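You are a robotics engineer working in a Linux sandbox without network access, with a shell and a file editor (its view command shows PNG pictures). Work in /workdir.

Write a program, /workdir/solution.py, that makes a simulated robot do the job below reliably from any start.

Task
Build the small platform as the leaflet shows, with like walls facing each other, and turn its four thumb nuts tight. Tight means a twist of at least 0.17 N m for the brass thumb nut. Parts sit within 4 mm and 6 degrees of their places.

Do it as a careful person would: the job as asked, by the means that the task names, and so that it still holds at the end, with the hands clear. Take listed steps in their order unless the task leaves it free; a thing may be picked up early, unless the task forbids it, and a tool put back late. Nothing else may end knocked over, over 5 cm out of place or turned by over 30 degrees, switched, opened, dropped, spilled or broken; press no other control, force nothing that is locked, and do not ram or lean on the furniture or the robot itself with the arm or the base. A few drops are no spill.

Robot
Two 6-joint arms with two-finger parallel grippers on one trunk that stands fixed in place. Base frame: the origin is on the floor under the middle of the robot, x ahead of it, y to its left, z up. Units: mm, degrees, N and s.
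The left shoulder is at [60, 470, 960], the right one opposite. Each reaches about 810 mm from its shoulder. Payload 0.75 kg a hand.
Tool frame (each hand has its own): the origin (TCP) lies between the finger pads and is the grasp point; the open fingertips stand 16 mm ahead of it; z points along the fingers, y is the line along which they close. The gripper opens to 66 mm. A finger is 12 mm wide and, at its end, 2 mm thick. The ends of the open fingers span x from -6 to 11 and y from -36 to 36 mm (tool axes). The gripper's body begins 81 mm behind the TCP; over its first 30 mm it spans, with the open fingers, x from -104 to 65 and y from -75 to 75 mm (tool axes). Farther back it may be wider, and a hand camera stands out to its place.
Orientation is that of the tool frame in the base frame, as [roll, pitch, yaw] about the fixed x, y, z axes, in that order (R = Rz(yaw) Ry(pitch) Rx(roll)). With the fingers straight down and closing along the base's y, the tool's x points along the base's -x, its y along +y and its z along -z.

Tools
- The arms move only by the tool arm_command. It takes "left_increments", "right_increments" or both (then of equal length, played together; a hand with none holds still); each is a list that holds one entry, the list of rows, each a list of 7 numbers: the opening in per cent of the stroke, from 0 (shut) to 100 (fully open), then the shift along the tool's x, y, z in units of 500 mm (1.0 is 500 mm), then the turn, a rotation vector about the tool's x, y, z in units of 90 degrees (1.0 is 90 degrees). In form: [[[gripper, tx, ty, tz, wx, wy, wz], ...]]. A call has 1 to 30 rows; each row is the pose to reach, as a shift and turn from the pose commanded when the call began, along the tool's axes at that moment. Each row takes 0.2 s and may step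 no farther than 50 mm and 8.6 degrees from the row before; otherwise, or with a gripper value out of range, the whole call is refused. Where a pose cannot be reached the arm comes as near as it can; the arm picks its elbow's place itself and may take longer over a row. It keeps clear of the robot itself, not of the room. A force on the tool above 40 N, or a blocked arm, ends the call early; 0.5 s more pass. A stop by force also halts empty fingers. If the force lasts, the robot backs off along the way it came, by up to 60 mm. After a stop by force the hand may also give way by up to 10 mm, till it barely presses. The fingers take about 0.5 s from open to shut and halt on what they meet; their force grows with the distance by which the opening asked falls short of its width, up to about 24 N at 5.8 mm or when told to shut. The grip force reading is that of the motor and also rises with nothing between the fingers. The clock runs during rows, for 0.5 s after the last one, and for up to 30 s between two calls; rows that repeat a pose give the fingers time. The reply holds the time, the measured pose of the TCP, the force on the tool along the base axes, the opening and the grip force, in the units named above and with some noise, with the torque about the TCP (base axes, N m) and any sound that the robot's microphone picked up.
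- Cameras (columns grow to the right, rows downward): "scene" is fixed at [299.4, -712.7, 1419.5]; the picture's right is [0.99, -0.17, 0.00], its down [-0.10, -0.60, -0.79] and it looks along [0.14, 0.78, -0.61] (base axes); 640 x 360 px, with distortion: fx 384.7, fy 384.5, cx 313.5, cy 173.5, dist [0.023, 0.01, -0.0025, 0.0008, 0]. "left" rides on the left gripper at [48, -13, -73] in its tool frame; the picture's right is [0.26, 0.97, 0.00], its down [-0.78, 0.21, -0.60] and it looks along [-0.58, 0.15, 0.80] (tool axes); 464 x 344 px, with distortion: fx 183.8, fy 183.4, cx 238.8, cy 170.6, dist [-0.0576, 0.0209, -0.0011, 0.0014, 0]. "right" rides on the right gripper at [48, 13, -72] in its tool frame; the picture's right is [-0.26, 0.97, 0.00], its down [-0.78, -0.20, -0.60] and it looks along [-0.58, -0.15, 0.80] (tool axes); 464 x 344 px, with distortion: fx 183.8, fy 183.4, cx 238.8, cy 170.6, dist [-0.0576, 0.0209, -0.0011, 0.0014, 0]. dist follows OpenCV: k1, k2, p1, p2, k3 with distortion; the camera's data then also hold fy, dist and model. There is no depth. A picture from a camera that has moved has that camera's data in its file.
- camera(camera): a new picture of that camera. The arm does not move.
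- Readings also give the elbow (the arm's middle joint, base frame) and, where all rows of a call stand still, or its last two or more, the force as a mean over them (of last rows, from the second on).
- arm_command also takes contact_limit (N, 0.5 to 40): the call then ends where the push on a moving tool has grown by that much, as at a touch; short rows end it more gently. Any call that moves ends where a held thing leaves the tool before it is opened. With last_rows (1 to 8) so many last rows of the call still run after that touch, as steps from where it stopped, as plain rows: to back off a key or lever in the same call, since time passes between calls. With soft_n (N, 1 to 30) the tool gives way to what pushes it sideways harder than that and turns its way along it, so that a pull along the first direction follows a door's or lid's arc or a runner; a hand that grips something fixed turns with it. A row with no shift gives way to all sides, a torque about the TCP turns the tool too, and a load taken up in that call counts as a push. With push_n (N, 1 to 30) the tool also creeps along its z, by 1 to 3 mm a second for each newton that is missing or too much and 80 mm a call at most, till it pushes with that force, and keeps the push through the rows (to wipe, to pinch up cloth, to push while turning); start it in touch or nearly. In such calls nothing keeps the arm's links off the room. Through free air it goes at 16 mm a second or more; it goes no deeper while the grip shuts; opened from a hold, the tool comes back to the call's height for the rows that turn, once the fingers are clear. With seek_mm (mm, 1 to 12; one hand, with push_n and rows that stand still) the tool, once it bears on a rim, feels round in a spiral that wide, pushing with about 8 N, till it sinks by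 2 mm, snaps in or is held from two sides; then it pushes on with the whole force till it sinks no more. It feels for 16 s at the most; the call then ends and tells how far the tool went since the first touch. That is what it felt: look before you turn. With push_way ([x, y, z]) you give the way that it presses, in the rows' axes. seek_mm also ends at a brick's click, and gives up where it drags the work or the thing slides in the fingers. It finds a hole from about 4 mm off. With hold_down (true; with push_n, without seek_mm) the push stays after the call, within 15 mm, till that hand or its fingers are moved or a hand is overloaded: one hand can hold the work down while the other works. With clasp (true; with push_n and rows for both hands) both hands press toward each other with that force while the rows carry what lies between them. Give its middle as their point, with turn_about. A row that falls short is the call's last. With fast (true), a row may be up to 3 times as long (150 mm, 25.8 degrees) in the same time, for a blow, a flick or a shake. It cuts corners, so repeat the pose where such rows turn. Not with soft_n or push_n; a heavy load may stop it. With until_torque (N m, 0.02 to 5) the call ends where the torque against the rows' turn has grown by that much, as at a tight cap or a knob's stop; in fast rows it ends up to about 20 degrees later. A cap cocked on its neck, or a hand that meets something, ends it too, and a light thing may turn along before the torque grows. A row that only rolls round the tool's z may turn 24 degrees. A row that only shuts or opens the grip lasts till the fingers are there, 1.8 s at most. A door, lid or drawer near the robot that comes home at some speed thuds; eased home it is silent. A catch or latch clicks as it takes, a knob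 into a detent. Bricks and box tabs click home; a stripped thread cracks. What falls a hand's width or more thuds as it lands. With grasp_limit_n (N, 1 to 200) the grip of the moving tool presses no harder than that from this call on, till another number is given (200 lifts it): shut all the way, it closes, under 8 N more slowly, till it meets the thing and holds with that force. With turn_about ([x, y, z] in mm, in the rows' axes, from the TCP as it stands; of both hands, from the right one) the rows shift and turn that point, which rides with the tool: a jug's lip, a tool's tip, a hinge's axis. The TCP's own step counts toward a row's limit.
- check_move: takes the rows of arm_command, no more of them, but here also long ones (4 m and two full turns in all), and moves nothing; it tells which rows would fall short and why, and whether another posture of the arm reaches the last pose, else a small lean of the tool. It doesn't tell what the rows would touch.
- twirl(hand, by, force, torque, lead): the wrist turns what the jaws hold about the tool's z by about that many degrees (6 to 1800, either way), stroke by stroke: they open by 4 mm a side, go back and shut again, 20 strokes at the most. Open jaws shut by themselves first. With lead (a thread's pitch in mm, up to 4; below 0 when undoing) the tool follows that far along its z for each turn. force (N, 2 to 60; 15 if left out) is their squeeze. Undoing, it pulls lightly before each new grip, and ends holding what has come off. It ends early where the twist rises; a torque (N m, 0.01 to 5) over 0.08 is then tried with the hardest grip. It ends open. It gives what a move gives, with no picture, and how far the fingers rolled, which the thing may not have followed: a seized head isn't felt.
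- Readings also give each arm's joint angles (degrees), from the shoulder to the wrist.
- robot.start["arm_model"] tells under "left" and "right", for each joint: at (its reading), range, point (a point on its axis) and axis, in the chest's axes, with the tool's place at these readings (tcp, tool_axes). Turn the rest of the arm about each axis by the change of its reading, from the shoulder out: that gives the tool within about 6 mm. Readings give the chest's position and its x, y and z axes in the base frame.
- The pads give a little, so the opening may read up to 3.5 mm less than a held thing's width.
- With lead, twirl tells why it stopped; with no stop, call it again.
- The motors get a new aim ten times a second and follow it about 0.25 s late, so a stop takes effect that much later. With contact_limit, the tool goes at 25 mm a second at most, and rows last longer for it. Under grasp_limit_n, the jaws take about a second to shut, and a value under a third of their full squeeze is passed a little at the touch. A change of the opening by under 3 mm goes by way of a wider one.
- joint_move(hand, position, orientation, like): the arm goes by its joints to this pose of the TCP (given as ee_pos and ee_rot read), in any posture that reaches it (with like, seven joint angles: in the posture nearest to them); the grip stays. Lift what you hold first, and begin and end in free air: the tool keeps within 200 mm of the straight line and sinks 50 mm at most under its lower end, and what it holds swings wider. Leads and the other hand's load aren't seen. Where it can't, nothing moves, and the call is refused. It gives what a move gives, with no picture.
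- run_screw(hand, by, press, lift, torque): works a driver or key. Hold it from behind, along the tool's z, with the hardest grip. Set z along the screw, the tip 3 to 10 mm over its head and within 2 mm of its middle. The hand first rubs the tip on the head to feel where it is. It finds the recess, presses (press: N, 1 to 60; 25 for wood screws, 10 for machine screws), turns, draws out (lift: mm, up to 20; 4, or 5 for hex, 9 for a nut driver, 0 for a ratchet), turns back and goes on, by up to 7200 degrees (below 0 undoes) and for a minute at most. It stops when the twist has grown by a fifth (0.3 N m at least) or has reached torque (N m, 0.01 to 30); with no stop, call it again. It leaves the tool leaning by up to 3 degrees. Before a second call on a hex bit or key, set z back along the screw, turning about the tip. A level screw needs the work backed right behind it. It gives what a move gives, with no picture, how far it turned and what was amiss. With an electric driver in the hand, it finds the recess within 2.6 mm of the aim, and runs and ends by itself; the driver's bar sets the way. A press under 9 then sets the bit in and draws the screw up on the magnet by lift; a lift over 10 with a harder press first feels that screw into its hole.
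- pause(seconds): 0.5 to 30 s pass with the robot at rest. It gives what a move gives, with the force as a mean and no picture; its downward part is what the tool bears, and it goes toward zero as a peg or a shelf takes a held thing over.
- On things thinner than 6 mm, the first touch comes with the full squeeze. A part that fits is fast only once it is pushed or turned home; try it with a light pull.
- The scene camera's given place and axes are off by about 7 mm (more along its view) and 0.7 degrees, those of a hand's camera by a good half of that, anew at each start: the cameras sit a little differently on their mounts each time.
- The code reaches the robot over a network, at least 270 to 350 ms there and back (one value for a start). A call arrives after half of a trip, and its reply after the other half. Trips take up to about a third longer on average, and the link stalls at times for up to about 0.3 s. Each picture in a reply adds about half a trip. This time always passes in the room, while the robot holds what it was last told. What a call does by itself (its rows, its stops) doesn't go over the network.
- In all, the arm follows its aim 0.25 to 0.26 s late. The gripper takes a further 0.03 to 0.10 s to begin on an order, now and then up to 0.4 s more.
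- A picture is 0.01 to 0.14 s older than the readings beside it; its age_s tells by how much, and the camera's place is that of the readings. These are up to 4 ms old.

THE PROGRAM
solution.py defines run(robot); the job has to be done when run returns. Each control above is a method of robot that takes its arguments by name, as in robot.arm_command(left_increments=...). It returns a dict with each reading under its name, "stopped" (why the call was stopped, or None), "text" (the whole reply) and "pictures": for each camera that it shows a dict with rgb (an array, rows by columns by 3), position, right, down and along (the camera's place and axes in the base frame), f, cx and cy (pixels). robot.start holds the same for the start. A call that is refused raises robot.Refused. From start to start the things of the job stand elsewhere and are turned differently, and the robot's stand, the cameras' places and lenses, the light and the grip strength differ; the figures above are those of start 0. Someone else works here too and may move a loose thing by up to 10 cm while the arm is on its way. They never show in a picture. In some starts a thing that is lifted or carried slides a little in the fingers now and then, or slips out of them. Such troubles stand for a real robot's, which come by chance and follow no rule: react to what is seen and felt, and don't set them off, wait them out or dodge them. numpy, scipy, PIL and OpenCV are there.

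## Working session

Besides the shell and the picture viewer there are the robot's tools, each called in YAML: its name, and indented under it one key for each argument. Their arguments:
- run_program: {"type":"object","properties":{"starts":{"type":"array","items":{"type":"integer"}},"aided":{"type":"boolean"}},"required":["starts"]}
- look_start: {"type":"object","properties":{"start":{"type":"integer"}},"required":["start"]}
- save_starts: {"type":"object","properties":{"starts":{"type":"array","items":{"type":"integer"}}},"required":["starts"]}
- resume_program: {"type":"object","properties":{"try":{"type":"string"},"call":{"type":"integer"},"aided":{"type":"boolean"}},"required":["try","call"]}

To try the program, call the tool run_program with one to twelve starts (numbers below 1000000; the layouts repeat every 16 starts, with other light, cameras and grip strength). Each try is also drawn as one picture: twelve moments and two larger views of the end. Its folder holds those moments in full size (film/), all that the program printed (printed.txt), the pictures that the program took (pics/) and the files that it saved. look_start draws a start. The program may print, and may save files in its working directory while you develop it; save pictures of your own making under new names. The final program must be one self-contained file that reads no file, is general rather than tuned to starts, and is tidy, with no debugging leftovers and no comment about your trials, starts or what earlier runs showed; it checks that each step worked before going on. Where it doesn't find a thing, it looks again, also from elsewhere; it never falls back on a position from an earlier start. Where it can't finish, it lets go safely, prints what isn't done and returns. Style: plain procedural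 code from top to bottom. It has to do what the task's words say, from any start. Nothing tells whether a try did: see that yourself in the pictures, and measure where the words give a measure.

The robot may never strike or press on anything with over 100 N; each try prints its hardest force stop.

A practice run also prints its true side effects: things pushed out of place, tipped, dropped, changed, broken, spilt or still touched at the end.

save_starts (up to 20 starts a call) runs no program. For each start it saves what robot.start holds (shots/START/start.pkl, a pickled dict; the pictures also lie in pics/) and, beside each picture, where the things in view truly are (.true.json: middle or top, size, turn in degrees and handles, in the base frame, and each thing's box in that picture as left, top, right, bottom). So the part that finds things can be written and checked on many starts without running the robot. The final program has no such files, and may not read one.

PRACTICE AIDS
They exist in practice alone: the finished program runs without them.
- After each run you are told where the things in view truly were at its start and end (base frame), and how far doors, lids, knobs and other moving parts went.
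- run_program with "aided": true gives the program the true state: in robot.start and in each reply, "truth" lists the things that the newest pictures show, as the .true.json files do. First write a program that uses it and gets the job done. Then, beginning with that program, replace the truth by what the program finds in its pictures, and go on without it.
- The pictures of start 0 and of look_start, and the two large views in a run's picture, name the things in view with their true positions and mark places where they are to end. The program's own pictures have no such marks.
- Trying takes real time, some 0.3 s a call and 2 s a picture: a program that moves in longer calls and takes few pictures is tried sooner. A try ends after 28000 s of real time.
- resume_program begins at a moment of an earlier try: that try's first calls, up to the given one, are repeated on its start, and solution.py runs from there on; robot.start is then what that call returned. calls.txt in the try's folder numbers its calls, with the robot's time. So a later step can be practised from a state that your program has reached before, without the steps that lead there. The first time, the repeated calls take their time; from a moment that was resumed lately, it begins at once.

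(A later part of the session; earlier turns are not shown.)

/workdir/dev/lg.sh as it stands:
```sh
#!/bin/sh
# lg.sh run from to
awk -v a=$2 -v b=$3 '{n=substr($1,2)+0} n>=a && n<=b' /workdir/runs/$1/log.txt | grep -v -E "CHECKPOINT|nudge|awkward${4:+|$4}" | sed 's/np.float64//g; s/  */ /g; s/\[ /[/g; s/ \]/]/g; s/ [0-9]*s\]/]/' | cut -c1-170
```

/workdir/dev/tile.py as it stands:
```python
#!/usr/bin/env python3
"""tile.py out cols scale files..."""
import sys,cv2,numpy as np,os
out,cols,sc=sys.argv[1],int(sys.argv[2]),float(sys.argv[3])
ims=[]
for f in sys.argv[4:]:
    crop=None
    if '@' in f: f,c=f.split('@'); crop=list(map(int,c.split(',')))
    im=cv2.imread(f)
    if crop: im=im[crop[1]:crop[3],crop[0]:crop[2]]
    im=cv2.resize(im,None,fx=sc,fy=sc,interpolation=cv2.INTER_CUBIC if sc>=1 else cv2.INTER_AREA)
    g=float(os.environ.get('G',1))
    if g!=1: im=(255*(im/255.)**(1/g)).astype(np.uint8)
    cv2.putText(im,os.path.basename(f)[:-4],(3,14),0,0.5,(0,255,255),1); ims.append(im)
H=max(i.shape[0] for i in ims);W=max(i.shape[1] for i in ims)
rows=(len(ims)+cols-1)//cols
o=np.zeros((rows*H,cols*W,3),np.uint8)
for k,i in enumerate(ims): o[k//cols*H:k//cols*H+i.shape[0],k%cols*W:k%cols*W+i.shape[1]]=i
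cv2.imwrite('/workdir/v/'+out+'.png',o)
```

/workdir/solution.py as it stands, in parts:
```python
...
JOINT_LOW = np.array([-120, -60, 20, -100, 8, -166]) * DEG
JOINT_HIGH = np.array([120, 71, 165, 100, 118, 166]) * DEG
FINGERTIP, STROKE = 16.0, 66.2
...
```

run_program:
  starts: [0,1,2,3,4,5,9,13]
  aided: true

```text
start 0: the program ran to its end; ended at 2469 s after 1097 calls; force stops 0; side effects: kit nut on the floor; picture: runs/024_start0/film.png
truly, at the start (base frame, mm): platform base middle [629.0, 114.0, 805.0], turned 162.0 degrees; slotted post middle [703.0, -185.0, 790.0], turned 110.0 degrees; slotted post middle [462.0, -140.0, 790.0], turned 53.0 degrees; slotted post middle [384.0, -180.0, 790.0], turned 93.0 degrees; slotted post middle [464.0, -2.0, 790.0], turned -15.0 degrees; white wall panel middle [534.0, 441.0, 795.0], turned 1.0 degrees; black wall panel middle [535.0, 401.0, 795.0], turned 1.0 degrees; black wall panel middle [536.0, 321.0, 795.0], turned 1.0 degrees; white wall panel middle [535.0, 361.0, 795.0], turned 1.0 degrees; top plate middle [570.0, -277.0, 759.0], turned -88.0 degrees; brass thumb nut middle [445.0, 96.0, 748.0], turned 90.0 degrees; brass thumb nut middle [451.0, 163.0, 748.0], turned -175.0 degrees; brass thumb nut middle [540.0, -81.0, 748.0], turned 131.0 degrees; brass thumb nut middle [558.0, -145.0, 748.0], turned 67.0 degrees; panel rack middle [535.0, 381.0, 755.0], turned -89.0 degrees
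truly, at the end (base frame, mm): platform base middle [428.0, 130.0, 805.0], turned 128.0 degrees; slotted post middle [333.0, 142.0, 800.0], turned 128.0 degrees; slotted post middle [441.0, 225.0, 800.0], turned -53.0 degrees; slotted post middle [523.0, 118.0, 800.0], turned 126.0 degrees; slotted post middle [416.0, 35.0, 800.0], turned -53.0 degrees; white wall panel middle [375.0, 88.0, 801.0], turned -52.0 degrees; black wall panel middle [469.0, 76.0, 801.0], turned 38.0 degrees; black wall panel middle [387.0, 183.0, 801.0], turned 38.0 degrees; white wall panel middle [482.0, 171.0, 801.0], turned -53.0 degrees; top plate middle [430.0, 129.0, 853.0], turned -52.0 degrees; brass thumb nut middle [440.0, 225.0, 870.0], turned 110.0 degrees; brass thumb nut middle [500.0, 124.0, 868.0], turned 20.0 degrees; brass thumb nut middle [416.0, 35.0, 870.0], turned 117.0 degrees; brass thumb nut middle [236.0, 82.0, 12.0], turned -167.0 degrees; panel rack middle [535.0, 381.0, 755.0], turned -89.0 degrees
something is in the left hand's way; looking again
a nut does not sit in its place; looking again
a nut does not sit in its place; looking again
no nut is to be had for the next step; looking again
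no nut is to be had for the next step; looking again
no nut is to be had for the next step; looking again
twists [0, 0]

start 1: the program ran to its end; ended at 1824 s after 821 calls; force stops 0; side effects: none; picture: runs/024_start1/film.png
truly, at the start (base frame, mm): platform base middle [498.0, -3.0, 805.0], turned 142.0 degrees; slotted post middle [288.0, -148.0, 790.0], turned -106.0 degrees; slotted post middle [389.0, -251.0, 790.0], turned 4.0 degrees; slotted post middle [439.0, -168.0, 790.0], turned -29.0 degrees; slotted post middle [459.0, -223.0, 790.0], turned -137.0 degrees; white wall panel middle [500.0, 317.0, 795.0], turned -9.0 degrees; black wall panel middle [494.0, 277.0, 795.0], turned -9.0 degrees; black wall panel middle [481.0, 198.0, 795.0], turned -9.0 degrees; white wall panel middle [488.0, 238.0, 795.0], turned -9.0 degrees; top plate middle [467.0, -384.0, 759.0], turned -76.0 degrees; brass thumb nut middle [295.0, 294.0, 748.0], turned -32.0 degrees; brass thumb nut middle [302.0, 88.0, 748.0], turned 166.0 degrees; brass thumb nut middle [293.0, -310.0, 748.0], turned -9.0 degrees; brass thumb nut middle [556.0, -199.0, 748.0], turned -97.0 degrees; plate rest middle [467.0, -384.0, 748.0], turned -76.0 degrees; panel rack middle [491.0, 258.0, 755.0], turned -99.0 degrees
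truly, at the end (base frame, mm): platform base middle [325.0, 59.0, 805.0], turned 180.0 degrees; slotted post middle [394.0, 125.0, 800.0], turned -90.0 degrees; slotted post middle [259.0, 126.0, 800.0], turned 0.0 degrees; slotted post middle [258.0, -9.0, 800.0], turned 0.0 degrees; white wall panel middle [325.0, -10.0, 801.0], turned 0.0 degrees; white wall panel middle [326.0, 126.0, 801.0], turned 0.0 degrees; top plate middle [326.0, 60.0, 853.0], turned 0.0 degrees; brass thumb nut middle [393.0, 126.0, 870.0], turned 17.0 degrees; brass thumb nut middle [258.0, 127.0, 870.0], turned 135.0 degrees; brass thumb nut middle [257.0, -8.0, 870.0], turned 58.0 degrees; brass thumb nut middle [570.0, -160.0, 752.0], turned 146.0 degrees; plate rest middle [467.0, -384.0, 748.0], turned -76.0 degrees; panel rack middle [491.0, 258.0, 755.0], turned -99.0 degrees
a nut does not sit in its place; looking again
the nut is not where it was; looking again
the nut is not where it was; looking again
the nut is not where it was; looking again
the nut is not where it was; looking again
the nut is not where it was; looking again
twists [0, 0, 0]

start 2: the program ran to its end; ended at 3494 s after 2186 calls; force stops 0; side effects: none; picture: runs/024_start2/film.png
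truly, at the start (base frame, mm): platform base middle [525.0, 30.0, 805.0], turned 177.0 degrees; slotted post middle [622.0, 176.0, 790.0], turned -140.0 degrees; slotted post middle [360.0, -82.0, 790.0], turned -99.0 degrees; slotted post middle [343.0, 18.0, 790.0], turned 69.0 degrees; slotted post middle [340.0, -168.0, 790.0], turned -85.0 degrees; white wall panel middle [515.0, 323.0, 795.0], turned -20.0 degrees; black wall panel middle [501.0, 285.0, 795.0], turned -20.0 degrees; black wall panel middle [473.0, 210.0, 795.0], turned -20.0 degrees; white wall panel middle [487.0, 248.0, 795.0], turned -20.0 degrees; top plate middle [557.0, -303.0, 759.0], turned -122.0 degrees; brass thumb nut middle [430.0, 434.0, 748.0], turned -143.0 degrees; brass thumb nut middle [345.0, 382.0, 748.0], turned 100.0 degrees; brass thumb nut middle [354.0, -353.0, 748.0], turned -8.0 degrees; brass thumb nut middle [667.0, -158.0, 748.0], turned -138.0 degrees; panel rack middle [494.0, 267.0, 755.0], turned -110.0 degrees
truly, at the end (base frame, mm): platform base middle [365.0, 37.0, 805.0], turned 149.0 degrees; slotted post middle [458.0, 60.0, 800.0], turned -121.0 degrees; slotted post middle [273.0, 15.0, 800.0], turned -121.0 degrees; slotted post middle [343.0, 130.0, 800.0], turned 59.0 degrees; slotted post middle [388.0, -55.0, 800.0], turned -29.0 degrees; white wall panel middle [399.0, 95.0, 801.0], turned -31.0 degrees; black wall panel middle [308.0, 72.0, 801.0], turned -121.0 degrees; black wall panel middle [423.0, 3.0, 801.0], turned -121.0 degrees; white wall panel middle [330.0, -20.0, 801.0], turned -31.0 degrees; top plate middle [365.0, 37.0, 853.0], turned -31.0 degrees; brass thumb nut middle [458.0, 60.0, 864.0], turned 160.0 degrees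; brass thumb nut middle [342.0, 130.0, 864.0], turned 49.0 degrees; brass thumb nut middle [272.0, 14.0, 864.0], turned 16.0 degrees; brass thumb nut middle [388.0, -55.0, 864.0], turned 55.0 degrees; panel rack middle [494.0, 267.0, 755.0], turned -110.0 degrees; plate rest middle [556.0, -303.0, 748.0], turned -122.0 degrees
a nut does not sit in its place; looking again
no nut is to be had for the next step; looking again
a nut does not run down; looking again
the nut is not where it was; looking again
a nut does not run down; looking again
a nut does not run down; looking again
twists [np.float64(0.29), np.float64(0.26), np.float64(0.31), 0]

start 3: the program ran to its end; ended at 3010 s after 1477 calls; force stops 0; side effects: none; picture: runs/024_start3/film.png
truly, at the start (base frame, mm): platform base middle [468.0, 16.0, 805.0], turned -94.0 degrees; slotted post middle [531.0, -173.0, 790.0], turned 3.0 degrees; slotted post middle [487.0, -118.0, 790.0], turned 44.0 degrees; slotted post middle [350.0, -306.0, 790.0], turned -78.0 degrees; slotted post middle [283.0, -86.0, 790.0], turned -30.0 degrees; white wall panel middle [408.0, 288.0, 795.0], turned -1.0 degrees; black wall panel middle [407.0, 248.0, 795.0], turned -1.0 degrees; black wall panel middle [406.0, 168.0, 795.0], turned -1.0 degrees; white wall panel middle [407.0, 208.0, 795.0], turned -1.0 degrees; top plate middle [570.0, -403.0, 759.0], turned -102.0 degrees; brass thumb nut middle [318.0, 55.0, 748.0], turned 40.0 degrees; brass thumb nut middle [526.0, 153.0, 748.0], turned -131.0 degrees; brass thumb nut middle [640.0, -161.0, 748.0], turned 88.0 degrees; brass thumb nut middle [591.0, -193.0, 748.0], turned 31.0 degrees; panel rack middle [407.0, 228.0, 755.0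], turned -91.0 degrees; plate rest middle [570.0, -403.0, 748.0], turned -102.0 degrees
truly, at the end (base frame, mm): platform base middle [335.0, 37.0, 805.0], turned -28.0 degrees; slotted post middle [363.0, -54.0, 800.0], turned -26.0 degrees; slotted post middle [306.0, 128.0, 800.0], turned 62.0 degrees; slotted post middle [244.0, 9.0, 800.0], turned -27.0 degrees; slotted post middle [426.0, 65.0, 800.0], turned -27.0 degrees; white wall panel middle [303.0, -23.0, 801.0], turned -28.0 degrees; black wall panel middle [394.0, 4.0, 801.0], turned -118.0 degrees; black wall panel middle [275.0, 68.0, 801.0], turned -118.0 degrees; white wall panel middle [366.0, 97.0, 801.0], turned -28.0 degrees; top plate middle [336.0, 37.0, 853.0], turned -28.0 degrees; brass thumb nut middle [307.0, 128.0, 864.0], turned 18.0 degrees; brass thumb nut middle [426.0, 65.0, 864.0], turned -156.0 degrees; brass thumb nut middle [363.0, -54.0, 864.0], turned 88.0 degrees; brass thumb nut middle [244.0, 8.0, 864.0], turned -26.0 degrees; panel rack middle [407.0, 232.0, 755.0], turned -91.0 degrees; plate rest middle [570.0, -403.0, 748.0], turned -102.0 degrees
the panel is not in the fingers as it should be; looking again
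the panel is not in the fingers as it should be; looking again
the panel is not in the fingers as it should be; looking again
the panel does not go all the way down; looking again
the panel is not in the fingers as it should be; looking again
twists [np.float64(0.24), np.float64(0.24), np.float64(0.25), np.float64(0.24)]

start 4: the program ran to its end; ended at 2545 s after 1139 calls; force stops 0; side effects: none; picture: runs/024_start4/film.png
truly, at the start (base frame, mm): platform base middle [553.0, 23.0, 805.0], turned 24.0 degrees; slotted post middle [461.0, -166.0, 790.0], turned 40.0 degrees; slotted post middle [636.0, -173.0, 790.0], turned 15.0 degrees; slotted post middle [392.0, -8.0, 790.0], turned -132.0 degrees; slotted post middle [767.0, -235.0, 790.0], turned -83.0 degrees; white wall panel middle [555.0, 324.0, 795.0], turned -14.0 degrees; black wall panel middle [545.0, 285.0, 795.0], turned -14.0 degrees; black wall panel middle [526.0, 207.0, 795.0], turned -14.0 degrees; white wall panel middle [536.0, 246.0, 795.0], turned -14.0 degrees; top plate middle [405.0, -382.0, 759.0], turned -62.0 degrees; brass thumb nut middle [419.0, 223.0, 748.0], turned -162.0 degrees; brass thumb nut middle [354.0, 226.0, 748.0], turned 55.0 degrees; brass thumb nut middle [331.0, 125.0, 748.0], turned -174.0 degrees; brass thumb nut middle [367.0, 68.0, 748.0], turned 73.0 degrees; plate rest middle [405.0, -382.0, 748.0], turned -62.0 degrees; panel rack middle [540.0, 266.0, 755.0], turned -104.0 degrees
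truly, at the end (base frame, mm): platform base middle [372.0, 8.0, 805.0], turned 75.0 degrees; slotted post middle [289.0, -39.0, 800.0], turned 75.0 degrees; slotted post middle [455.0, 57.0, 800.0], turned 75.0 degrees; slotted post middle [420.0, -74.0, 800.0], turned -103.0 degrees; slotted post middle [324.0, 91.0, 800.0], turned -103.0 degrees; white wall panel middle [389.0, 74.0, 801.0], turned -15.0 degrees; black wall panel middle [548.0, 288.0, 795.0], turned -14.0 degrees; black wall panel middle [307.0, 26.0, 801.0], turned -105.0 degrees; white wall panel middle [355.0, -56.0, 801.0], turned -15.0 degrees; top plate middle [405.0, -382.0, 759.0], turned -62.0 degrees; brass thumb nut middle [399.0, 319.0, 748.0], turned 167.0 degrees; brass thumb nut middle [354.0, 226.0, 748.0], turned 55.0 degrees; brass thumb nut middle [492.0, 461.0, 748.0], turned 132.0 degrees; panel rack middle [541.0, 269.0, 755.0], turned -103.0 degrees
the nut is not in the fingers; looking again
the panel is not in the fingers as it should be; looking again
the panel is not in the fingers as it should be; looking again
the panel is not in the fingers as it should be; looking again
the panel is not in the fingers as it should be; looking again
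the panel is not in the fingers as it should be; looking again
twists []

start 5: the program ran to its end; ended at 1933 s after 1038 calls; force stops 0; side effects: none; picture: runs/024_start5/film.png
truly, at the start (base frame, mm): platform base middle [554.0, 116.0, 805.0], turned 102.0 degrees; slotted post middle [380.0, -201.0, 790.0], turned -172.0 degrees; slotted post middle [395.0, -142.0, 790.0], turned -93.0 degrees; slotted post middle [315.0, -161.0, 790.0], turned -97.0 degrees; slotted post middle [299.0, 102.0, 790.0], turned 28.0 degrees; white wall panel middle [490.0, 402.0, 795.0], turned -13.0 degrees; black wall panel middle [481.0, 363.0, 795.0], turned -13.0 degrees; black wall panel middle [463.0, 285.0, 795.0], turned -13.0 degrees; white wall panel middle [472.0, 324.0, 795.0], turned -13.0 degrees; top plate middle [395.0, -335.0, 759.0], turned -107.0 degrees; brass thumb nut middle [370.0, 221.0, 748.0], turned -25.0 degrees; brass thumb nut middle [359.0, 380.0, 748.0], turned -175.0 degrees; brass thumb nut middle [502.0, -35.0, 748.0], turned -69.0 degrees; brass thumb nut middle [417.0, -91.0, 748.0], turned -3.0 degrees; plate rest middle [395.0, -335.0, 748.0], turned -107.0 degrees; panel rack middle [477.0, 344.0, 755.0], turned -103.0 degrees
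truly, at the end (base frame, mm): platform base middle [343.0, 39.0, 805.0], turned 164.0 degrees; slotted post middle [260.0, -8.0, 800.0], turned 164.0 degrees; slotted post middle [297.0, 122.0, 800.0], turned -106.0 degrees; slotted post middle [390.0, -45.0, 800.0], turned -104.0 degrees; slotted post middle [427.0, 85.0, 800.0], turned 74.0 degrees; white wall panel middle [362.0, 103.0, 801.0], turned -15.0 degrees; black wall panel middle [278.0, 56.0, 801.0], turned -106.0 degrees; black wall panel middle [409.0, 19.0, 801.0], turned -106.0 degrees; white wall panel middle [326.0, -27.0, 801.0], turned -16.0 degrees; top plate middle [344.0, 39.0, 853.0], turned -16.0 degrees; brass thumb nut middle [297.0, 122.0, 864.0], turned -89.0 degrees; brass thumb nut middle [427.0, 85.0, 864.0], turned 155.0 degrees; brass thumb nut middle [260.0, -8.0, 864.0], turned -87.0 degrees; brass thumb nut middle [390.0, -45.0, 864.0], turned 44.0 degrees; plate rest middle [395.0, -335.0, 748.0], turned -107.0 degrees; panel rack middle [477.0, 344.0, 755.0], turned -103.0 degrees
twists [np.float64(0.26), np.float64(0.24), np.float64(0.23), np.float64(0.27)]

start 9: the program ran to its end; ended at 1720 s after 889 calls; force stops 0; side effects: none; picture: runs/024_start9/film.png
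truly, at the start (base frame, mm): platform base middle [386.0, 65.0, 805.0], turned 106.0 degrees; slotted post middle [557.0, -198.0, 790.0], turned 131.0 degrees; slotted post middle [519.0, -90.0, 790.0], turned -142.0 degrees; slotted post middle [434.0, -76.0, 790.0], turned 82.0 degrees; slotted post middle [405.0, -122.0, 790.0], turned 176.0 degrees; white wall panel middle [414.0, 397.0, 795.0], turned -18.0 degrees; black wall panel middle [402.0, 359.0, 795.0], turned -18.0 degrees; black wall panel middle [377.0, 283.0, 795.0], turned -18.0 degrees; white wall panel middle [390.0, 321.0, 795.0], turned -18.0 degrees; top plate middle [345.0, -339.0, 759.0], turned -81.0 degrees; brass thumb nut middle [271.0, 208.0, 748.0], turned -91.0 degrees; brass thumb nut middle [526.0, 212.0, 748.0], turned 154.0 degrees; brass thumb nut middle [480.0, -177.0, 748.0], turned 92.0 degrees; brass thumb nut middle [327.0, -146.0, 748.0], turned -57.0 degrees; panel rack middle [396.0, 340.0, 755.0], turned -108.0 degrees; leaflet middle [726.0, 55.0, 873.0], turned -89.0 degrees
truly, at the end (base frame, mm): platform base middle [297.0, 33.0, 805.0], turned 162.0 degrees; slotted post middle [383.0, 76.0, 800.0], turned 162.0 degrees; slotted post middle [255.0, 118.0, 800.0], turned -108.0 degrees; slotted post middle [339.0, -52.0, 800.0], turned 72.0 degrees; slotted post middle [212.0, -9.0, 800.0], turned -109.0 degrees; white wall panel middle [319.0, 96.0, 801.0], turned -19.0 degrees; white wall panel middle [276.0, -31.0, 801.0], turned -18.0 degrees; top plate middle [297.0, 34.0, 853.0], turned -18.0 degrees; brass thumb nut middle [255.0, 119.0, 864.0], turned 180.0 degrees; brass thumb nut middle [383.0, 76.0, 864.0], turned 151.0 degrees; brass thumb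 nut middle [340.0, -52.0, 864.0], turned 107.0 degrees; brass thumb nut middle [212.0, -9.0, 864.0], turned -32.0 degrees; plate rest middle [345.0, -339.0, 748.0], turned -81.0 degrees; panel rack middle [396.0, 340.0, 755.0], turned -108.0 degrees
twists [np.float64(0.28), np.float64(0.26), np.float64(0.29), np.float64(0.29)]

start 13: the program ran to its end; ended at 2047 s after 892 calls; force stops 0; side effects: none; picture: runs/024_start13/film.png
truly, at the start (base frame, mm): platform base middle [505.0, -6.0, 805.0], turned 180.0 degrees; slotted post middle [480.0, -211.0, 790.0], turned -89.0 degrees; slotted post middle [678.0, 56.0, 790.0], turned -178.0 degrees; slotted post middle [565.0, -148.0, 790.0], turned 55.0 degrees; slotted post middle [319.0, -222.0, 790.0], turned -122.0 degrees; white wall panel middle [571.0, 257.0, 795.0], turned 30.0 degrees; black wall panel middle [591.0, 222.0, 795.0], turned 30.0 degrees; black wall panel middle [631.0, 153.0, 795.0], turned 30.0 degrees; white wall panel middle [611.0, 187.0, 795.0], turned 30.0 degrees; top plate middle [486.0, -386.0, 759.0], turned -71.0 degrees; brass thumb nut middle [383.0, 162.0, 748.0], turned -166.0 degrees; brass thumb nut middle [351.0, 371.0, 748.0], turned 72.0 degrees; brass thumb nut middle [525.0, -197.0, 748.0], turned 177.0 degrees; brass thumb nut middle [600.0, -210.0, 748.0], turned 98.0 degrees; panel rack middle [601.0, 205.0, 755.0], turned -60.0 degrees
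truly, at the end (base frame, mm): platform base middle [349.0, 61.0, 805.0], turned 113.0 degrees; slotted post middle [261.0, 97.0, 800.0], turned 23.0 degrees; slotted post middle [385.0, 149.0, 800.0], turned 22.0 degrees; slotted post middle [438.0, 24.0, 800.0], turned 23.0 degrees; slotted post middle [313.0, -28.0, 800.0], turned -157.0 degrees; white wall panel middle [288.0, 33.0, 801.0], turned -67.0 degrees; black wall panel middle [592.0, 220.0, 795.0], turned 30.0 degrees; black wall panel middle [632.0, 151.0, 795.0], turned 30.0 degrees; white wall panel middle [412.0, 85.0, 801.0], turned -67.0 degrees; top plate middle [486.0, -386.0, 759.0], turned -71.0 degrees; brass thumb nut middle [372.0, 260.0, 748.0], turned 168.0 degrees; brass thumb nut middle [351.0, 371.0, 748.0], turned 72.0 degrees; brass thumb nut middle [525.0, -197.0, 748.0], turned 177.0 degrees; brass thumb nut middle [600.0, -210.0, 748.0], turned 98.0 degrees
the panel is not in the fingers as it should be; looking again
the panel does not go all the way down; looking again
the panel is not in the fingers as it should be; looking again
the panel does not go all the way down; looking again
the panel is not in the fingers as it should be; looking again
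the panel is not in the fingers as it should be; looking again
twists []
```

```bash
cd /workdir && sed -i 's/JOINT_HIGH = np.array(\[120, 71,/JOINT_HIGH = np.array([120, 69.5,/' src/p1_geometry.py; for s in 0 1 2 3 4 5 9 13; do echo "== $s: $(grep -E 'TROUBLE|STOPPED' runs/024_start$s/log.txt | cut -c1-60 | sed 's/ [0-9]*s\]/]/; s/TROUBLE//' | tr '\n' ';' | cut -c1-900)"; done
```

```text
== 0: [431] STOPPED arm_command stopped in row 5 (left hand);[434] STOPPED arm_command stopped in row 7 (left hand);[437] STOPPED arm_command stopped in row 4 (left hand);[440] STOPPED arm_command stopped in row 7 (left hand);[442]  in seat the panel does not go all the wa;[464] STOPPED arm_command stopped in row 4 (left hand);[467] STOPPED arm_command stopped in row 14 (left hand;[470] STOPPED arm_command stopped in row 4 (left hand);[473] STOPPED arm_command stopped in row 7 (left hand);[476] STOPPED arm_command stopped in row 4 (left hand);[479] STOPPED arm_command stopped in row 7 (left hand);[481]  in seat the panel does not go all the wa;[506] STOPPED arm_command stopped in row 4 (left hand);[509] STOPPED arm_command stopped in row 7 (left hand);[512] STOPPED arm_command stopped in row 3 (left hand);[515] STOPPED arm_command stopped in row 7 (left hand);[518] STOPPED arm_command stopped 
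== 1: [256] STOPPED arm_command stopped in row 9 (left hand):;[260] STOPPED arm_command stopped in row 5 (left hand):;[264] STOPPED arm_command stopped in row 5 (left hand):;[270]  in seat the panel does not go all the way;[633]  a nut does not sit in its place;[670]  the nut is not where it was;[707]  the nut is not where it was;[744]  the nut is not where it was;[781]  the nut is not where it was;[818]  the nut is not where it was;
== 2: [93] STOPPED arm_command stopped in row 4 (left hand): ;[258]  in seat something is in the left hand's w;[612]  a nut does not sit in its place;[646]  no nut is to be had for the next step;[1339]  a nut does not run down;[1392]  the nut is not where it was;[1807]  a nut does not run down;[2183]  a nut does not run down;
== 3: [293]  in seat the panel is not in the fingers a;[320]  in seat the panel is not in the fingers a;[344]  in seat the panel is not in the fingers a;[344]  the panel is not in the fingers as it sho;[348] STOPPED arm_command stopped in row 5 (left hand):;[421]  in seat the panel is not in the fingers a;[444]  in seat the panel is not in the fingers ;[468]  in seat the panel is not in the fingers ;[468]  the panel is not in the fingers as it sh;[536]  in seat the panel is not in the fingers ;[560]  in seat the panel is not in the fingers ;[583]  in seat the panel is not in the fingers ;[583]  the panel is not in the fingers as it sh;[587] STOPPED arm_command stopped in row 6 (left hand);[590] STOPPED arm_command stopped in row 21 (left hand;[592] STOPPED arm_command stopped in row 4 (left hand);[595] STOPPED arm_command stopped in row 22 (left hand;[597] STOPPED arm_command stopped in row 4 
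== 4: [111]  the nut is not in the fingers;[440] STOPPED arm_command stopped in row 20 (left hand);[479]  in seat the panel is not in the fingers ;[503]  in seat the panel is not in the fingers ;[530]  in seat the panel is not in the fingers ;[530]  the panel is not in the fingers as it sh;[605]  in seat the panel is not in the fingers ;[629]  in seat the panel is not in the fingers ;[654]  in seat the panel is not in the fingers ;[654]  the panel is not in the fingers as it sh;[723]  in seat the panel is not in the fingers ;[780]  in seat the panel is not in the fingers ;[809] STOPPED arm_command stopped in row 4 (left hand);[812] STOPPED arm_command stopped in row 7 (left hand);[814] STOPPED arm_command stopped in row 4 (left hand);[817] STOPPED arm_command stopped in row 7 (left hand);[819] STOPPED arm_command stopped in row 4 (left hand);[822] STOPPED arm_command stopped in row 7 (left han
== 5: [238] STOPPED arm_command stopped in row 8 (right hand);
== 9: [129] STOPPED arm_command stopped in row 7 (right hand);
== 13: [283]  in seat the panel is not in the fingers a;[309]  in seat the panel is not in the fingers a;[380]  in seat the panel is not in the fingers a;[441]  in seat the panel is not in the fingers ;[467]  in seat the panel is not in the fingers ;[490]  in seat the panel is not in the fingers ;[490]  the panel is not in the fingers as it sh;[505]  the panel does not go all the way down;[574]  in seat the panel is not in the fingers ;[597]  in seat the panel is not in the fingers ;[620]  in seat the panel is not in the fingers ;[620]  the panel is not in the fingers as it sh;[636]  the panel does not go all the way down;[708]  in seat the panel is not in the fingers ;[732]  in seat the panel is not in the fingers ;[757]  in seat the panel is not in the fingers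 ;[757]  the panel is not in the fingers as it sh;[826]  in seat the panel is not in the fingers ;[850]  in seat the panel is not in th
```

```bash
cd /workdir && dev/lg.sh 024_start5 57 620 "hint|down|base|locate" | head -150
```

```text
[57] calibrated 0.8343132322960545
[57] panels [(19.166666666666664), (24.333333333333332), (81.0), (81.5)]
[57] calibrated 0.7939554895876423
[57] pull plan 10.9 [[478.0, 171.0], [434.0, 94.0], [258.0, -6.0]] [347. 29.6 740.] rv[0. 0. 66.8]
[60] pick post left 0 [303.7 103.3 740.] rv[0. 0. -60.9] 0.7 [0.3 0.1 0.] rv[0. 0. -1.] T(5.0 1.0 0.0 y28 t0)
[65] shut 24.9 [0.68 0.41 0.98]
[67] grip 0.75 0.75 [-1.2 -0.4 0.8] rv[-0.6 0.2 0.] gap 24.9 T(4.8 2.0 1.1 y28 t1)
[69] grip 0.76 0.76 [0. -0. -0.1] rv[-0. 0.1 0.] gap 24.9 T(3.7 2.0 0.4 y96 t0)
[73] grip 0.77 0.77 [-1.2 0.2 0.3] rv[0.2 0.9 0.2] gap 24.9 T(3.3 1.2 0.0 y96 t1)
[76] put [390. 500. 740.] rv[0. 0. 5.4] stands 0.77 [-1.2 0.9 0.] rv[0. 0. 0.8]
[76] pull plan 9.3 [[478.0, 171.0], [445.0, 120.0], [259.0, -14.0]] [344.7 27.7 740.] rv[0. 0. 70.7]
[80] pick nut right 12 [422.7 -89.1 740.] rv[0. 0. -81.6] 0.71 [0.4 -0.9 0.] rv[0. 0. 0.] T(4.9 1.4 0.0 y-3 t0)
[88] shut 22.5 [0.56 0.7 2.42]
[90] grip 0.77 0.77 [0.5 0.7 0.6] rv[0.2 -0.2 -0.] gap 22.5 T(5.7 1.9 -0.0 y-3 t1)
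[92] grip 0.75 0.88 [5.6 -0.3 -3.9] rv[0. -7.2 -0.] gap 22.5 T(10.4 5.2 -4.2 y111 t0)
[96] grip 0.82 [0.4 -0. -0.4] rv[-0.1 -0.3 -0.1] gap 22.5 T(10.3 4.8 -5.4 y111 t7)
[99] put [510. -180. 740.] rv[0. 0. 32.8] stands 0.77 [-6.8 0.7 0.] rv[0. 0. 0.]
[99] pull plan 7.8 [[478.0, 171.0], [432.0, 98.0], [259.0, -13.0]] [346.5 25.7 740.] rv[0. 0. 69.1]
[102] pick nut right 12 [507.2 -32.4 740.] rv[0. 0. 51.6] 0.73 [0.5 0.2 0.] rv[0. 0. 0.] T(5.4 3.1 0.0 y-69 t0)
[109] shut 23.1 [1.46 1.51 5.05]
[111] grip 0.29 0.84 [8.2 -0.5 0.2] rv[0. -7.1 0.] gap 23.1 T(8.8 7.3 -4.5 y-69 t1)
[113] grip 0.84 [-0.7 -0. 0.3] rv[-0.1 0.3 -0.1] gap 22.9 T(11.7 3.2 -3.9 y-114 t7)
[118] grip 0.79 0.79 [0.1 -0. -0.1] rv[-0. -0.1 0.] gap 22.9 T(10.7 3.1 -4.7 y-113 t7)
[121] put [570. -340. 740.] rv[0. 0. 14.2] stands 0.75 [-6.9 0.8 0.] rv[0. 0. 0.]
[121] pull plan 6.3 [[478.0, 171.0], [447.0, 115.0], [257.0, -10.0]] [344.4 28.9 740.] rv[0. 0. 69.2]
[128] pull left 0 gap 5.0
[129] leg [3.58 5.58 0.26] 5.0 [-3.6 4.8 -0.1]
[131] leg [10.1 4.86 0.81] 5.0 [0.7 6.7 1.4]
[139] plan post [(1.5), (2.0), (2.0), (7.3)]
[143] pick post right 0 [385.2 -199.2 740.] rv[0. 0. 99.7] 0.86 [0.4 -0.9 0.] rv[0. 0. -1.7] T(6.1 2.3 0.0 y-172 t0)
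[147] shut 24.5 [0.65 -0.78 0.43]
[149] grip 0.85 [-0.7 0. 0.] rv[0.1 0.1 0.2] gap 24.5 T(5.2 2.6 0.1 y-172 t1)
[152] grip 0.83 [-0.3 0.2 0.4] rv[0.1 -0.1 0.1] gap 24.5 T(5.6 2.2 0.8 y165 t1)
[156] over [0.36 0.29 3.58] [1.1 1.9 -2.2]
[158] touch [-1.61 -0.47 -9.32] [0.6 1.5 1.1]
[159] grip 0.84 [2. -0.4 0.1] rv[-0.4 -1.6 0.] gap 24.5 T(5.0 1.5 0.7 y164 t1)
[159] first -9.0
[161] grip 0.84 [-0. -0.1 0.1] rv[-0. -0. 0.1] gap 24.5 T(5.0 2.1 1.0 y164 t0)
[161] second -10.0 [-2.5 -5.4 -1.8]
[167] grip 0.83 [1.4 -0.6 -0.2] rv[-0.3 -0.6 -0.2] gap 24.5 T(5.4 3.3 1.0 y164 t0)
[175] inspect post 0.83 [-0.27 -0.12 0.15] T(4.9 1.9 0.2 y164 t0)
[175] plan post [(2.0), (2.0), (7.3)]
[179] pick post left 10 [388.7 500.8 740.] rv[0. 0. 6.2] 0.8 [-0. -0.1 0.] rv[0. 0. -0.1] T(3.7 1.7 0.0 y96 t0)
[184] shut 24.4 [-0.96 0. -0.91]
[186] grip 0.73 0.72 [-0.3 -0.4 0.1] rv[-0.3 0.2 -0.1] gap 24.4 T(3.3 1.3 0.5 y96 t0)
[189] grip 0.81 [0.1 0. 0.1] rv[0.1 -0.2 0.1] gap 24.4 T(4.7 2.4 1.2 y74 t0)
[196] over [0.11 0.18 3.35] [2.3 -1.5 -0.7]
[198] touch [-0.7 0.2 -6.87] [0. -0.1 -0.4]
[199] grip 0.79 0.79 [1.2 -0.3 -0.2] rv[-0.4 -0.8 -0.2] gap 24.4 T(4.5 2.4 0.9 y74 t1)
[199] first -6.9
[201] grip 0.79 0.79 [0. 0.1 -0.] rv[0.1 0.1 -0.] gap 24.4 T(4.6 1.9 0.3 y74 t0)
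[201] second -10.7 [-4.1 4.1 -2.3]
[207] grip 0.8 [0.6 0.3 0.2] rv[0.2 -0.4 0.1] gap 24.4 T(4.8 1.9 0.6 y74 t0)
[215] inspect post 0.77 [0.13 0.04 0.46] T(4.5 2.3 0.5 y74 t0)
[215] plan post [(2.0), (7.3)]
[219] pick post right 10 [320.2 -159.5 740.] rv[0. 0. 82.8] 0.87 [0.9 -0.4 0.] rv[0. 0. 0.5] T(5.7 2.3 0.0 y-97 t0)
[223] shut 24.5 [-1.35 -0.87 -0.3]
[225] grip 0.85 [-1.2 0.9 0.6] rv[-0.1 0.2 0.3] gap 24.5 T(4.9 2.2 0.5 y-97 t1)
[228] grip 0.89 [-0.1 0. 0.] rv[0.1 0. 0.1] gap 24.5 T(5.6 2.4 1.1 y-106 t1)
[232] over [0.81 -0.16 3.68] [2.5 1.7 -0.7]
[234] touch [-0.78 -1.84 -4.46] [-1.7 -1.1 -0.1]
[235] grip 0.88 [1.5 0. -0.] rv[-0. -1.2 0.1] gap 24.5 T(5.3 2.3 0.5 y-106 t1)
[235] first -4.3
[237] grip 0.87 [0.1 -0. 0.2] rv[-0. -0.1 -0.1] gap 24.5 T(5.4 2.5 0.8 y-106 t0)
[237] second -8.1 [-3.4 -4.7 -2.3]
[238] STOPPED arm_command stopped in row 8 (right hand): the force on the tool changed by as much as was asked; the commanded pose now lies on the row's line, as far alon
[238] TEXT stopped in row 8 (right hand): the force on the tool changed by as much as was asked; the commanded pose now lies on the row's line, as far along as the tool g
[240] grip 0.89 [-6. 1. 0.8] rv[0.8 4.8 -0.1] gap 24.5 T(4.8 2.2 0.9 y-106 t4)
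[241] ease [-0.36 1.03 91.81] [4.5 5.3 -1.1]
[246] grip 0.88 [1.7 -0.3 -0.2] rv[-0.2 -0.7 -0.1] gap 24.5 T(5.8 3.1 0.5 y-106 t0)
[254] inspect post 0.8 [0.06 0.28 0.29] T(5.7 2.6 0.3 y-106 t0)
[254] plan post [(7.3)]
[257] pick post right 30 [400.1 -139.4 740.] rv[0. 0. 87.9] 0.92 [0.3 -0.3 0.] rv[0. 0. -0.6] T(5.4 2.9 0.0 y-93 t0)
[262] shut 24.9 [-0.14 -0.03 1.16]
[264] grip 0.86 [-0.1 -0. 0.6] rv[-0.3 -0.5 0.1] gap 24.9 T(5.8 2.4 0.6 y-93 t1)
[267] grip 0.9 [-0.5 0.2 0.] rv[0.2 0. 0.1] gap 24.9 T(4.4 1.5 0.8 y-106 t1)
[269] over [-0.57 -0.11 5.13] [0.1 0.2 0.3]
[271] touch [-0.02 -1.5 -4.4] [0.5 2.6 -0.9]
[272] grip 0.88 [1.3 0.1 -0.1] rv[0.1 -1. -0.] gap 24.9 T(4.2 1.7 1.5 y-106 t0)
[272] first -4.3
[274] grip 0.91 [-0. -0. -0.] rv[-0. -0. 0.] gap 24.9 T(4.5 1.4 0.9 y-106 t1)
[274] second -10.0 [-2.7 -8.2 -2.1]
[280] grip 0.86 [0.6 0. -0.1] rv[0. 0. -0.1] gap 24.9 T(4.5 1.9 1.4 y-106 t1)
[288] inspect post 0.78 [0.21 -0.03 0.4] T(4.4 2.6 0.4 y-106 t0)
[288] plan panel [(2.3), (2.3)]
[292] pick panel left 10 [493.9 404.1 748.] rv[0. 0. -12.8] 0.78 [-0.3 -0.4 0.] rv[0. 0. -0.2] T(3.5 1.9 0.5 y-13 t0)
[296] shut 4.1 [1.03 -0.31 0.39]
[298] grip 0.83 [0.9 0.3 -0.7] rv[0.4 -0.3 0.4] gap 4.1 T(4.0 2.5 -1.1 y-13 t1)
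[301] grip 0.71 0.71 [0. -0.1 -0.4] rv[-0.1 -0. -0.1] gap 4.1 T(4.8 2.3 0.4 y-16 t1)
[304] over [0.22 0.4 5.02] [0. 0.3 0.1]
[306] touch [-0.47 1.3 -6.68] [0.5 -1.3 0.5]
[307] grip 0.74 0.73 [0. -0.4 0.1] rv[-0.3 -0. -0.1] gap 4.1 T(5.2 2.3 -0.1 y-16 t1)
[307] first -6.4
[309] grip 0.72 0.73 [-0.3 0.1 -0.2] rv[0.1 0.2 0.] gap 4.1 T(4.9 2.4 -0.0 y-16 t0)
[309] second -9.5 [-1.1 0. 1.6]
[314] grip 0.62 0.25 [0.5 0.6 0.1] rv[0.3 -0.4 0.2] gap 4.1 T(4.9 1.8 0.1 y-15 t0)
[322] inspect panel 0.81 [-1.06 0.09 0.45] T(2.3 2.3 1.0 y-15 t0)
[322] plan panel [(2.3)]
[325] pick panel left 10 [476.1 326.1 748.] rv[0. 0. -12.8] 0.77 [-0.4 -0.4 0.] rv[0. 0. -0.1] T(3.7 1.9 0.5 y-13 t0)
[329] shut 4.0 [0.52 0.32 0.79]
[331] grip 0.88 [0.3 1. -0.7] rv[0.7 -0.2 -0.1] gap 4.0 T(4.3 2.6 -0.7 y-13 t1)
[334] grip 0.83 [0.2 -0.2 -0.3] rv[-0.1 -0.1 -0.] gap 4.0 T(5.7 1.9 -0.3 y-16 t1)
[337] over [-0.06 -0.13 3.94] [1.7 -1.8 0.]
[339] touch [-0.25 1.39 -6.78] [0.6 -0.4 -0.2]
[340] grip 0.8 0.8 [-0.2 -0.6 -0.1] rv[-0.5 0.2 -0.1] gap 4.0 T(5.2 2.0 -0.4 y-16 t1)
[340] first -6.5
[342] grip 0.77 0.78 [-0.1 0.1 -0.2] rv[0.1 0.1 -0.] gap 4.0 T(6.4 2.1 -0.4 y-16 t0)
[342] second -11.7 [-1.1 1.5 -0.2]
[347] grip 0.23 0.66 [2.1 0.5 2.7] rv[0.3 -3.8 0.1] gap 4.0 T(3.6 1.8 1.3 y-16 t0)
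[349] grip 0.78 0.77 [1.2 0.7 -0.6] rv[0.6 -1. 0.2] gap 4.1 T(4.2 2.1 0.3 y-16 t2)
[350] ease [-1.53 -1.91 1.7] [-3.1 4.9 3.7]
[351] grip 0.72 0.21 [1.7 0.7 -0.7] rv[0.5 -1.3 0.] gap 4.1 T(3.7 2.5 -0.5 y-16 t1)
[359] inspect panel 0.78 [-0.33 -1.22 -0.08] T(4.0 1.4 0.4 y-15 t0)
[359] plan panel [(1.5), (2.7)]
[362] pick panel left 10 [485. 365.1 748.] rv[0. 0. -12.8] 0.91 [-0.4 -0.1 0.] rv[0. 0. -0.2] T(3.6 2.1 0.5 y-13 t0)
[366] shut 4.1 [0.19 0.72 -0.11]
[368] grip 0.9 [0.5 0.8 -0.4] rv[0.3 -0.1 0.2] gap 4.1 T(4.0 2.9 -0.4 y-13 t0)
[371] grip 0.81 [0.8 0.1 0.] rv[-0. -0.5 -0.] gap 4.1 T(5.0 1.6 0.3 y-106 t0)
[373] over [-0.31 -0.64 5.19] [0.7 -0.9 1.3]
[375] touch [-0.83 1.01 -6.31] [-0.5 -0.5 -0.8]
[376] grip 0.78 0.78 [-0.6 0.6 -0.3] rv[0.4 0.4 0.2] gap 4.1 T(5.0 1.7 -0.1 y-106 t1)
[376] first -5.8
[378] grip 0.77 0.77 [-0.3 -0.1 -0.3] rv[-0.1 0.2 -0.1] gap 4.1 T(4.7 1.3 1.0 y-106 t1)
[378] second -10.1 [0.1 -1.1 1.2]
[383] grip 0.55 0.58 [0.1 -0.7 -0.2] rv[-0.5 -0.1 -0.] gap 4.1 T(4.1 1.7 0.2 y-106 t0)
[391] inspect panel 0.69 [0.14 -1.5 0.4] T(5.5 0.8 0.9 y-106 t0)
[391] plan panel [(2.8)]
[394] pick panel left 10 [467.3 287.1 748.] rv[0. 0. -12.8] 0.91 [-0.2 0.1 0.] rv[0. 0. -0.4] T(4.1 2.2 0.5 y-13 t0)
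[398] shut 4.3 [-0.08 -0.59 -0.02]
[400] grip 0.86 [-0.6 -0. -0.6] rv[0.3 -0.1 0.] gap 4.3 T(4.3 2.7 -0.9 y-13 t0)
[403] grip 0.84 [0.6 -0.2 -0.1] rv[-0.2 -0.3 -0.1] gap 4.3 T(5.3 2.1 -0.3 y-106 t0)
[406] over [0. -0.26 3.6] [3.7 -5. 0.]
[408] touch [0.97 1.42 -5.79] [2.3 -2.8 0.2]
[409] grip 0.81 [0.6 0.4 -0.1] rv[0.3 -0.4 0.1] gap 4.3 T(4.7 1.2 -0.4 y-106 t1)
[409] first -5.8
[411] grip 0.79 0.79 [0.1 -0.1 -0.2] rv[-0.1 -0. -0.1] gap 4.3 T(5.0 1.4 -0.9 y-106 t1)
[411] second -9.3 [-4.6 5.3 -1.3]
[416] grip 0.67 0.34 [-0. -0.4 0.] rv[-0.3 0. 0.] gap 4.3 T(4.6 1.2 -0.6 y-106 t1)
[424] inspect panel 0.69 [0.06 1.36 1.69] T(4.8 4.0 2.2 y-106 t0)
[424] plan plate [(1.4)]
[428] pick plate right 10 [400.7 -332.5 756.] rv[0. 0. -16.9] 0.98 [0.5 -0.5 0.] rv[0. 0. 0.1] T(5.9 1.9 0.0 y-107 t0)
[432] shut 27.4 [-0.91 0.28 -0.06]
[434] grip 0.96 [-1.1 0. 0.5] rv[-0. -0.1 -0.3] gap 27.4 T(6.3 2.5 0.7 y-107 t0)
[437] grip 0.97 [-0. 0.1 -0.1] rv[-0. -0.1 0.1] gap 27.4 T(4.6 2.0 0.9 y-16 t0)
[440] over [-0.35 -0.59 4.66] [-2.5 -5.5 -2.1]
[442] touch [-1.06 -0.33 -7.64] [1.3 2.6 -0.6]
[443] grip 0.95 [0.1 0. -0.] rv[-0.1 -0.3 -0.] gap 27.4 T(4.6 2.2 0.3 y-16 t0)
[443] first -7.4
[445] grip 0.94 [-0.1 -0. -0.] rv[0. -0. 0.] gap 27.4 T(4.8 1.6 0.3 y-16 t0)
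[445] second -8.2 [-1.5 -3.2 -0.4]
```

```bash
cd /workdir; ls -la --time-style=full-iso runs/024_start*/log.txt | cut -c30-120; grep END runs/024_start*/log.txt | cut -c1-70; dev/lg.sh 024_start3 268 322 "hint|locate|TEXT"; ls runs/024_start3/ | grep -E "snap_0(29|32|34)"
```

```text
3 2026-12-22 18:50:06.490425765 +0000 runs/024_start0/log.txt
1 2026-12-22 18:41:06.370561312 +0000 runs/024_start1/log.txt
6 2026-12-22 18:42:38.466445885 +0000 runs/024_start13/log.txt
5 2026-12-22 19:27:45.206324328 +0000 runs/024_start2/log.txt
0 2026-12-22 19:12:27.316451400 +0000 runs/024_start3/log.txt
9 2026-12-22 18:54:13.747965524 +0000 runs/024_start4/log.txt
1 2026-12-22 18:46:10.336465914 +0000 runs/024_start5/log.txt
4 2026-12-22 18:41:49.194448098 +0000 runs/024_start9/log.txt
runs/024_start0/log.txt:[1097 2469s] END cpu 224
runs/024_start1/log.txt:[821 1823s] END cpu 115
runs/024_start13/log.txt:[892 2047s] END cpu 150
runs/024_start2/log.txt:[2186 3494s] END cpu 143
runs/024_start3/log.txt:[1477 3010s] END cpu 153
runs/024_start4/log.txt:[1139 2545s] END cpu 165
runs/024_start5/log.txt:[1038 1933s] END cpu 127
runs/024_start9/log.txt:[889 1720s] END cpu 97
[269] pick panel left 10 [404.1 288.6 748.] rv[0. 0. -1.] 0.83 [-1. -0.2 0.] rv[0. 0. 0.1] T(-4.9 0.4 0.5 y-1 t0)
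[273] shut 4.2 [-0.93 -0.29 -0.18]
[275] grip 0.69 0.69 [0.4 0.1 -0.5] rv[0.3 -0.4 0.1] gap 4.2 T(-4.9 1.4 -0.6 y-1 t0)
[278] grip 0.67 0.67 [0. 0. -0.] rv[-0. 0. 0.3] gap 4.2 T(-4.2 0.9 -0.9 y-27 t1)
[278] base 387 0.75 [0.3 0.8 0.] rv[0. 0. -0.3]
[283] over [0.59 0.37 3.69] [-1.4 3.1 -2.5]
[285] touch [-0.18 1.39 -7.55] [0.8 -2.6 -0.1]
[286] grip 0.67 0.68 [0.2 -0.6 0.3] rv[-0.4 -0.2 0.] gap 4.2 T(-5.1 1.0 -0.7 y-28 t1)
[286] first -7.2
[288] grip 0.69 0.66 [0.3 0.1 0.] rv[0.1 -0.2 -0.] gap 4.2 T(-4.3 1.2 -0.9 y-28 t0)
[288] second -9.1 [-2.8 6.9 -0.9]
[289] down 57 [-0.76 -1.03 59.32] [0.7 0.6 1.]
[290] down 29 [1.62 -0.74 31.42] [-0.1 -0.3 0.]
[291] down 6 [0.87 -0.61 8.37] [0.2 0.2 1.1]
[292] down -3 [0.24 -0.29 -0.35] [-0.4 0.5 2.8]
[293] grip 0.31 0.32 0.35 [0.1 0.1 -0.5] rv[0. -0.1 -0.2] gap 4.2 T(-4.7 1.0 -1.3 y-28 t0)
[293] TROUBLE in seat the panel is not in the fingers as it should be
[304] grip 0.7 0.69 [0.6 0.4 0.4] rv[0.3 -0.5 0.1] gap 4.2 T(-4.9 1.0 -0.7 y-28 t0)
[304] base 391 0.78 [-0.3 0.8 0.] rv[0. 0. -0.]
[310] over [1.09 -0.53 4.51] [1.3 0.2 -0.4]
[312] touch [0.45 2.11 -7.72] [-0.4 0. 0.]
[313] grip 0.67 0.68 [-0.4 -0.4 0.] rv[-0.2 0.1 0.] gap 4.2 T(-4.8 1.2 -1.2 y-28 t1)
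[313] first -7.2
[315] grip 0.73 0.73 [0.2 0.1 0.2] rv[0. -0.1 0.] gap 4.2 T(-4.9 0.7 -0.2 y-28 t1)
[315] second -9.4 [0.7 -0.9 0.5]
[316] down 57 [1.12 -0.51 58.25] [0.6 -0.7 1.5]
[317] down 28 [0.92 -0.76 30.18] [0.4 -1.3 0.4]
[318] down 6 [0.76 -0.94 7.72] [0.6 -0.3 0.8]
[319] down -3 [0.88 -1.2 -0.64] [0.8 -0.2 3.8]
[320] grip 0.37 0.28 0.32 [-0. -0.1 -0.3] rv[-0.1 0. -0.2] gap 4.2 T(-4.5 1.3 -0.4 y-28 t0)
[320] TROUBLE in seat the panel is not in the fingers as it should be
snap_0293_048.jpg
snap_0320_053.jpg
snap_0344_058.jpg
snap_0346_059.jpg
```

```bash
cd /workdir; python3 dev/tile.py t 2 0.8 runs/024_start3/snap_0288* runs/024_start3/snap_0293* runs/024_start13/snap_0441* runs/024_start4/snap_0479*
```

```text
(no output)
```

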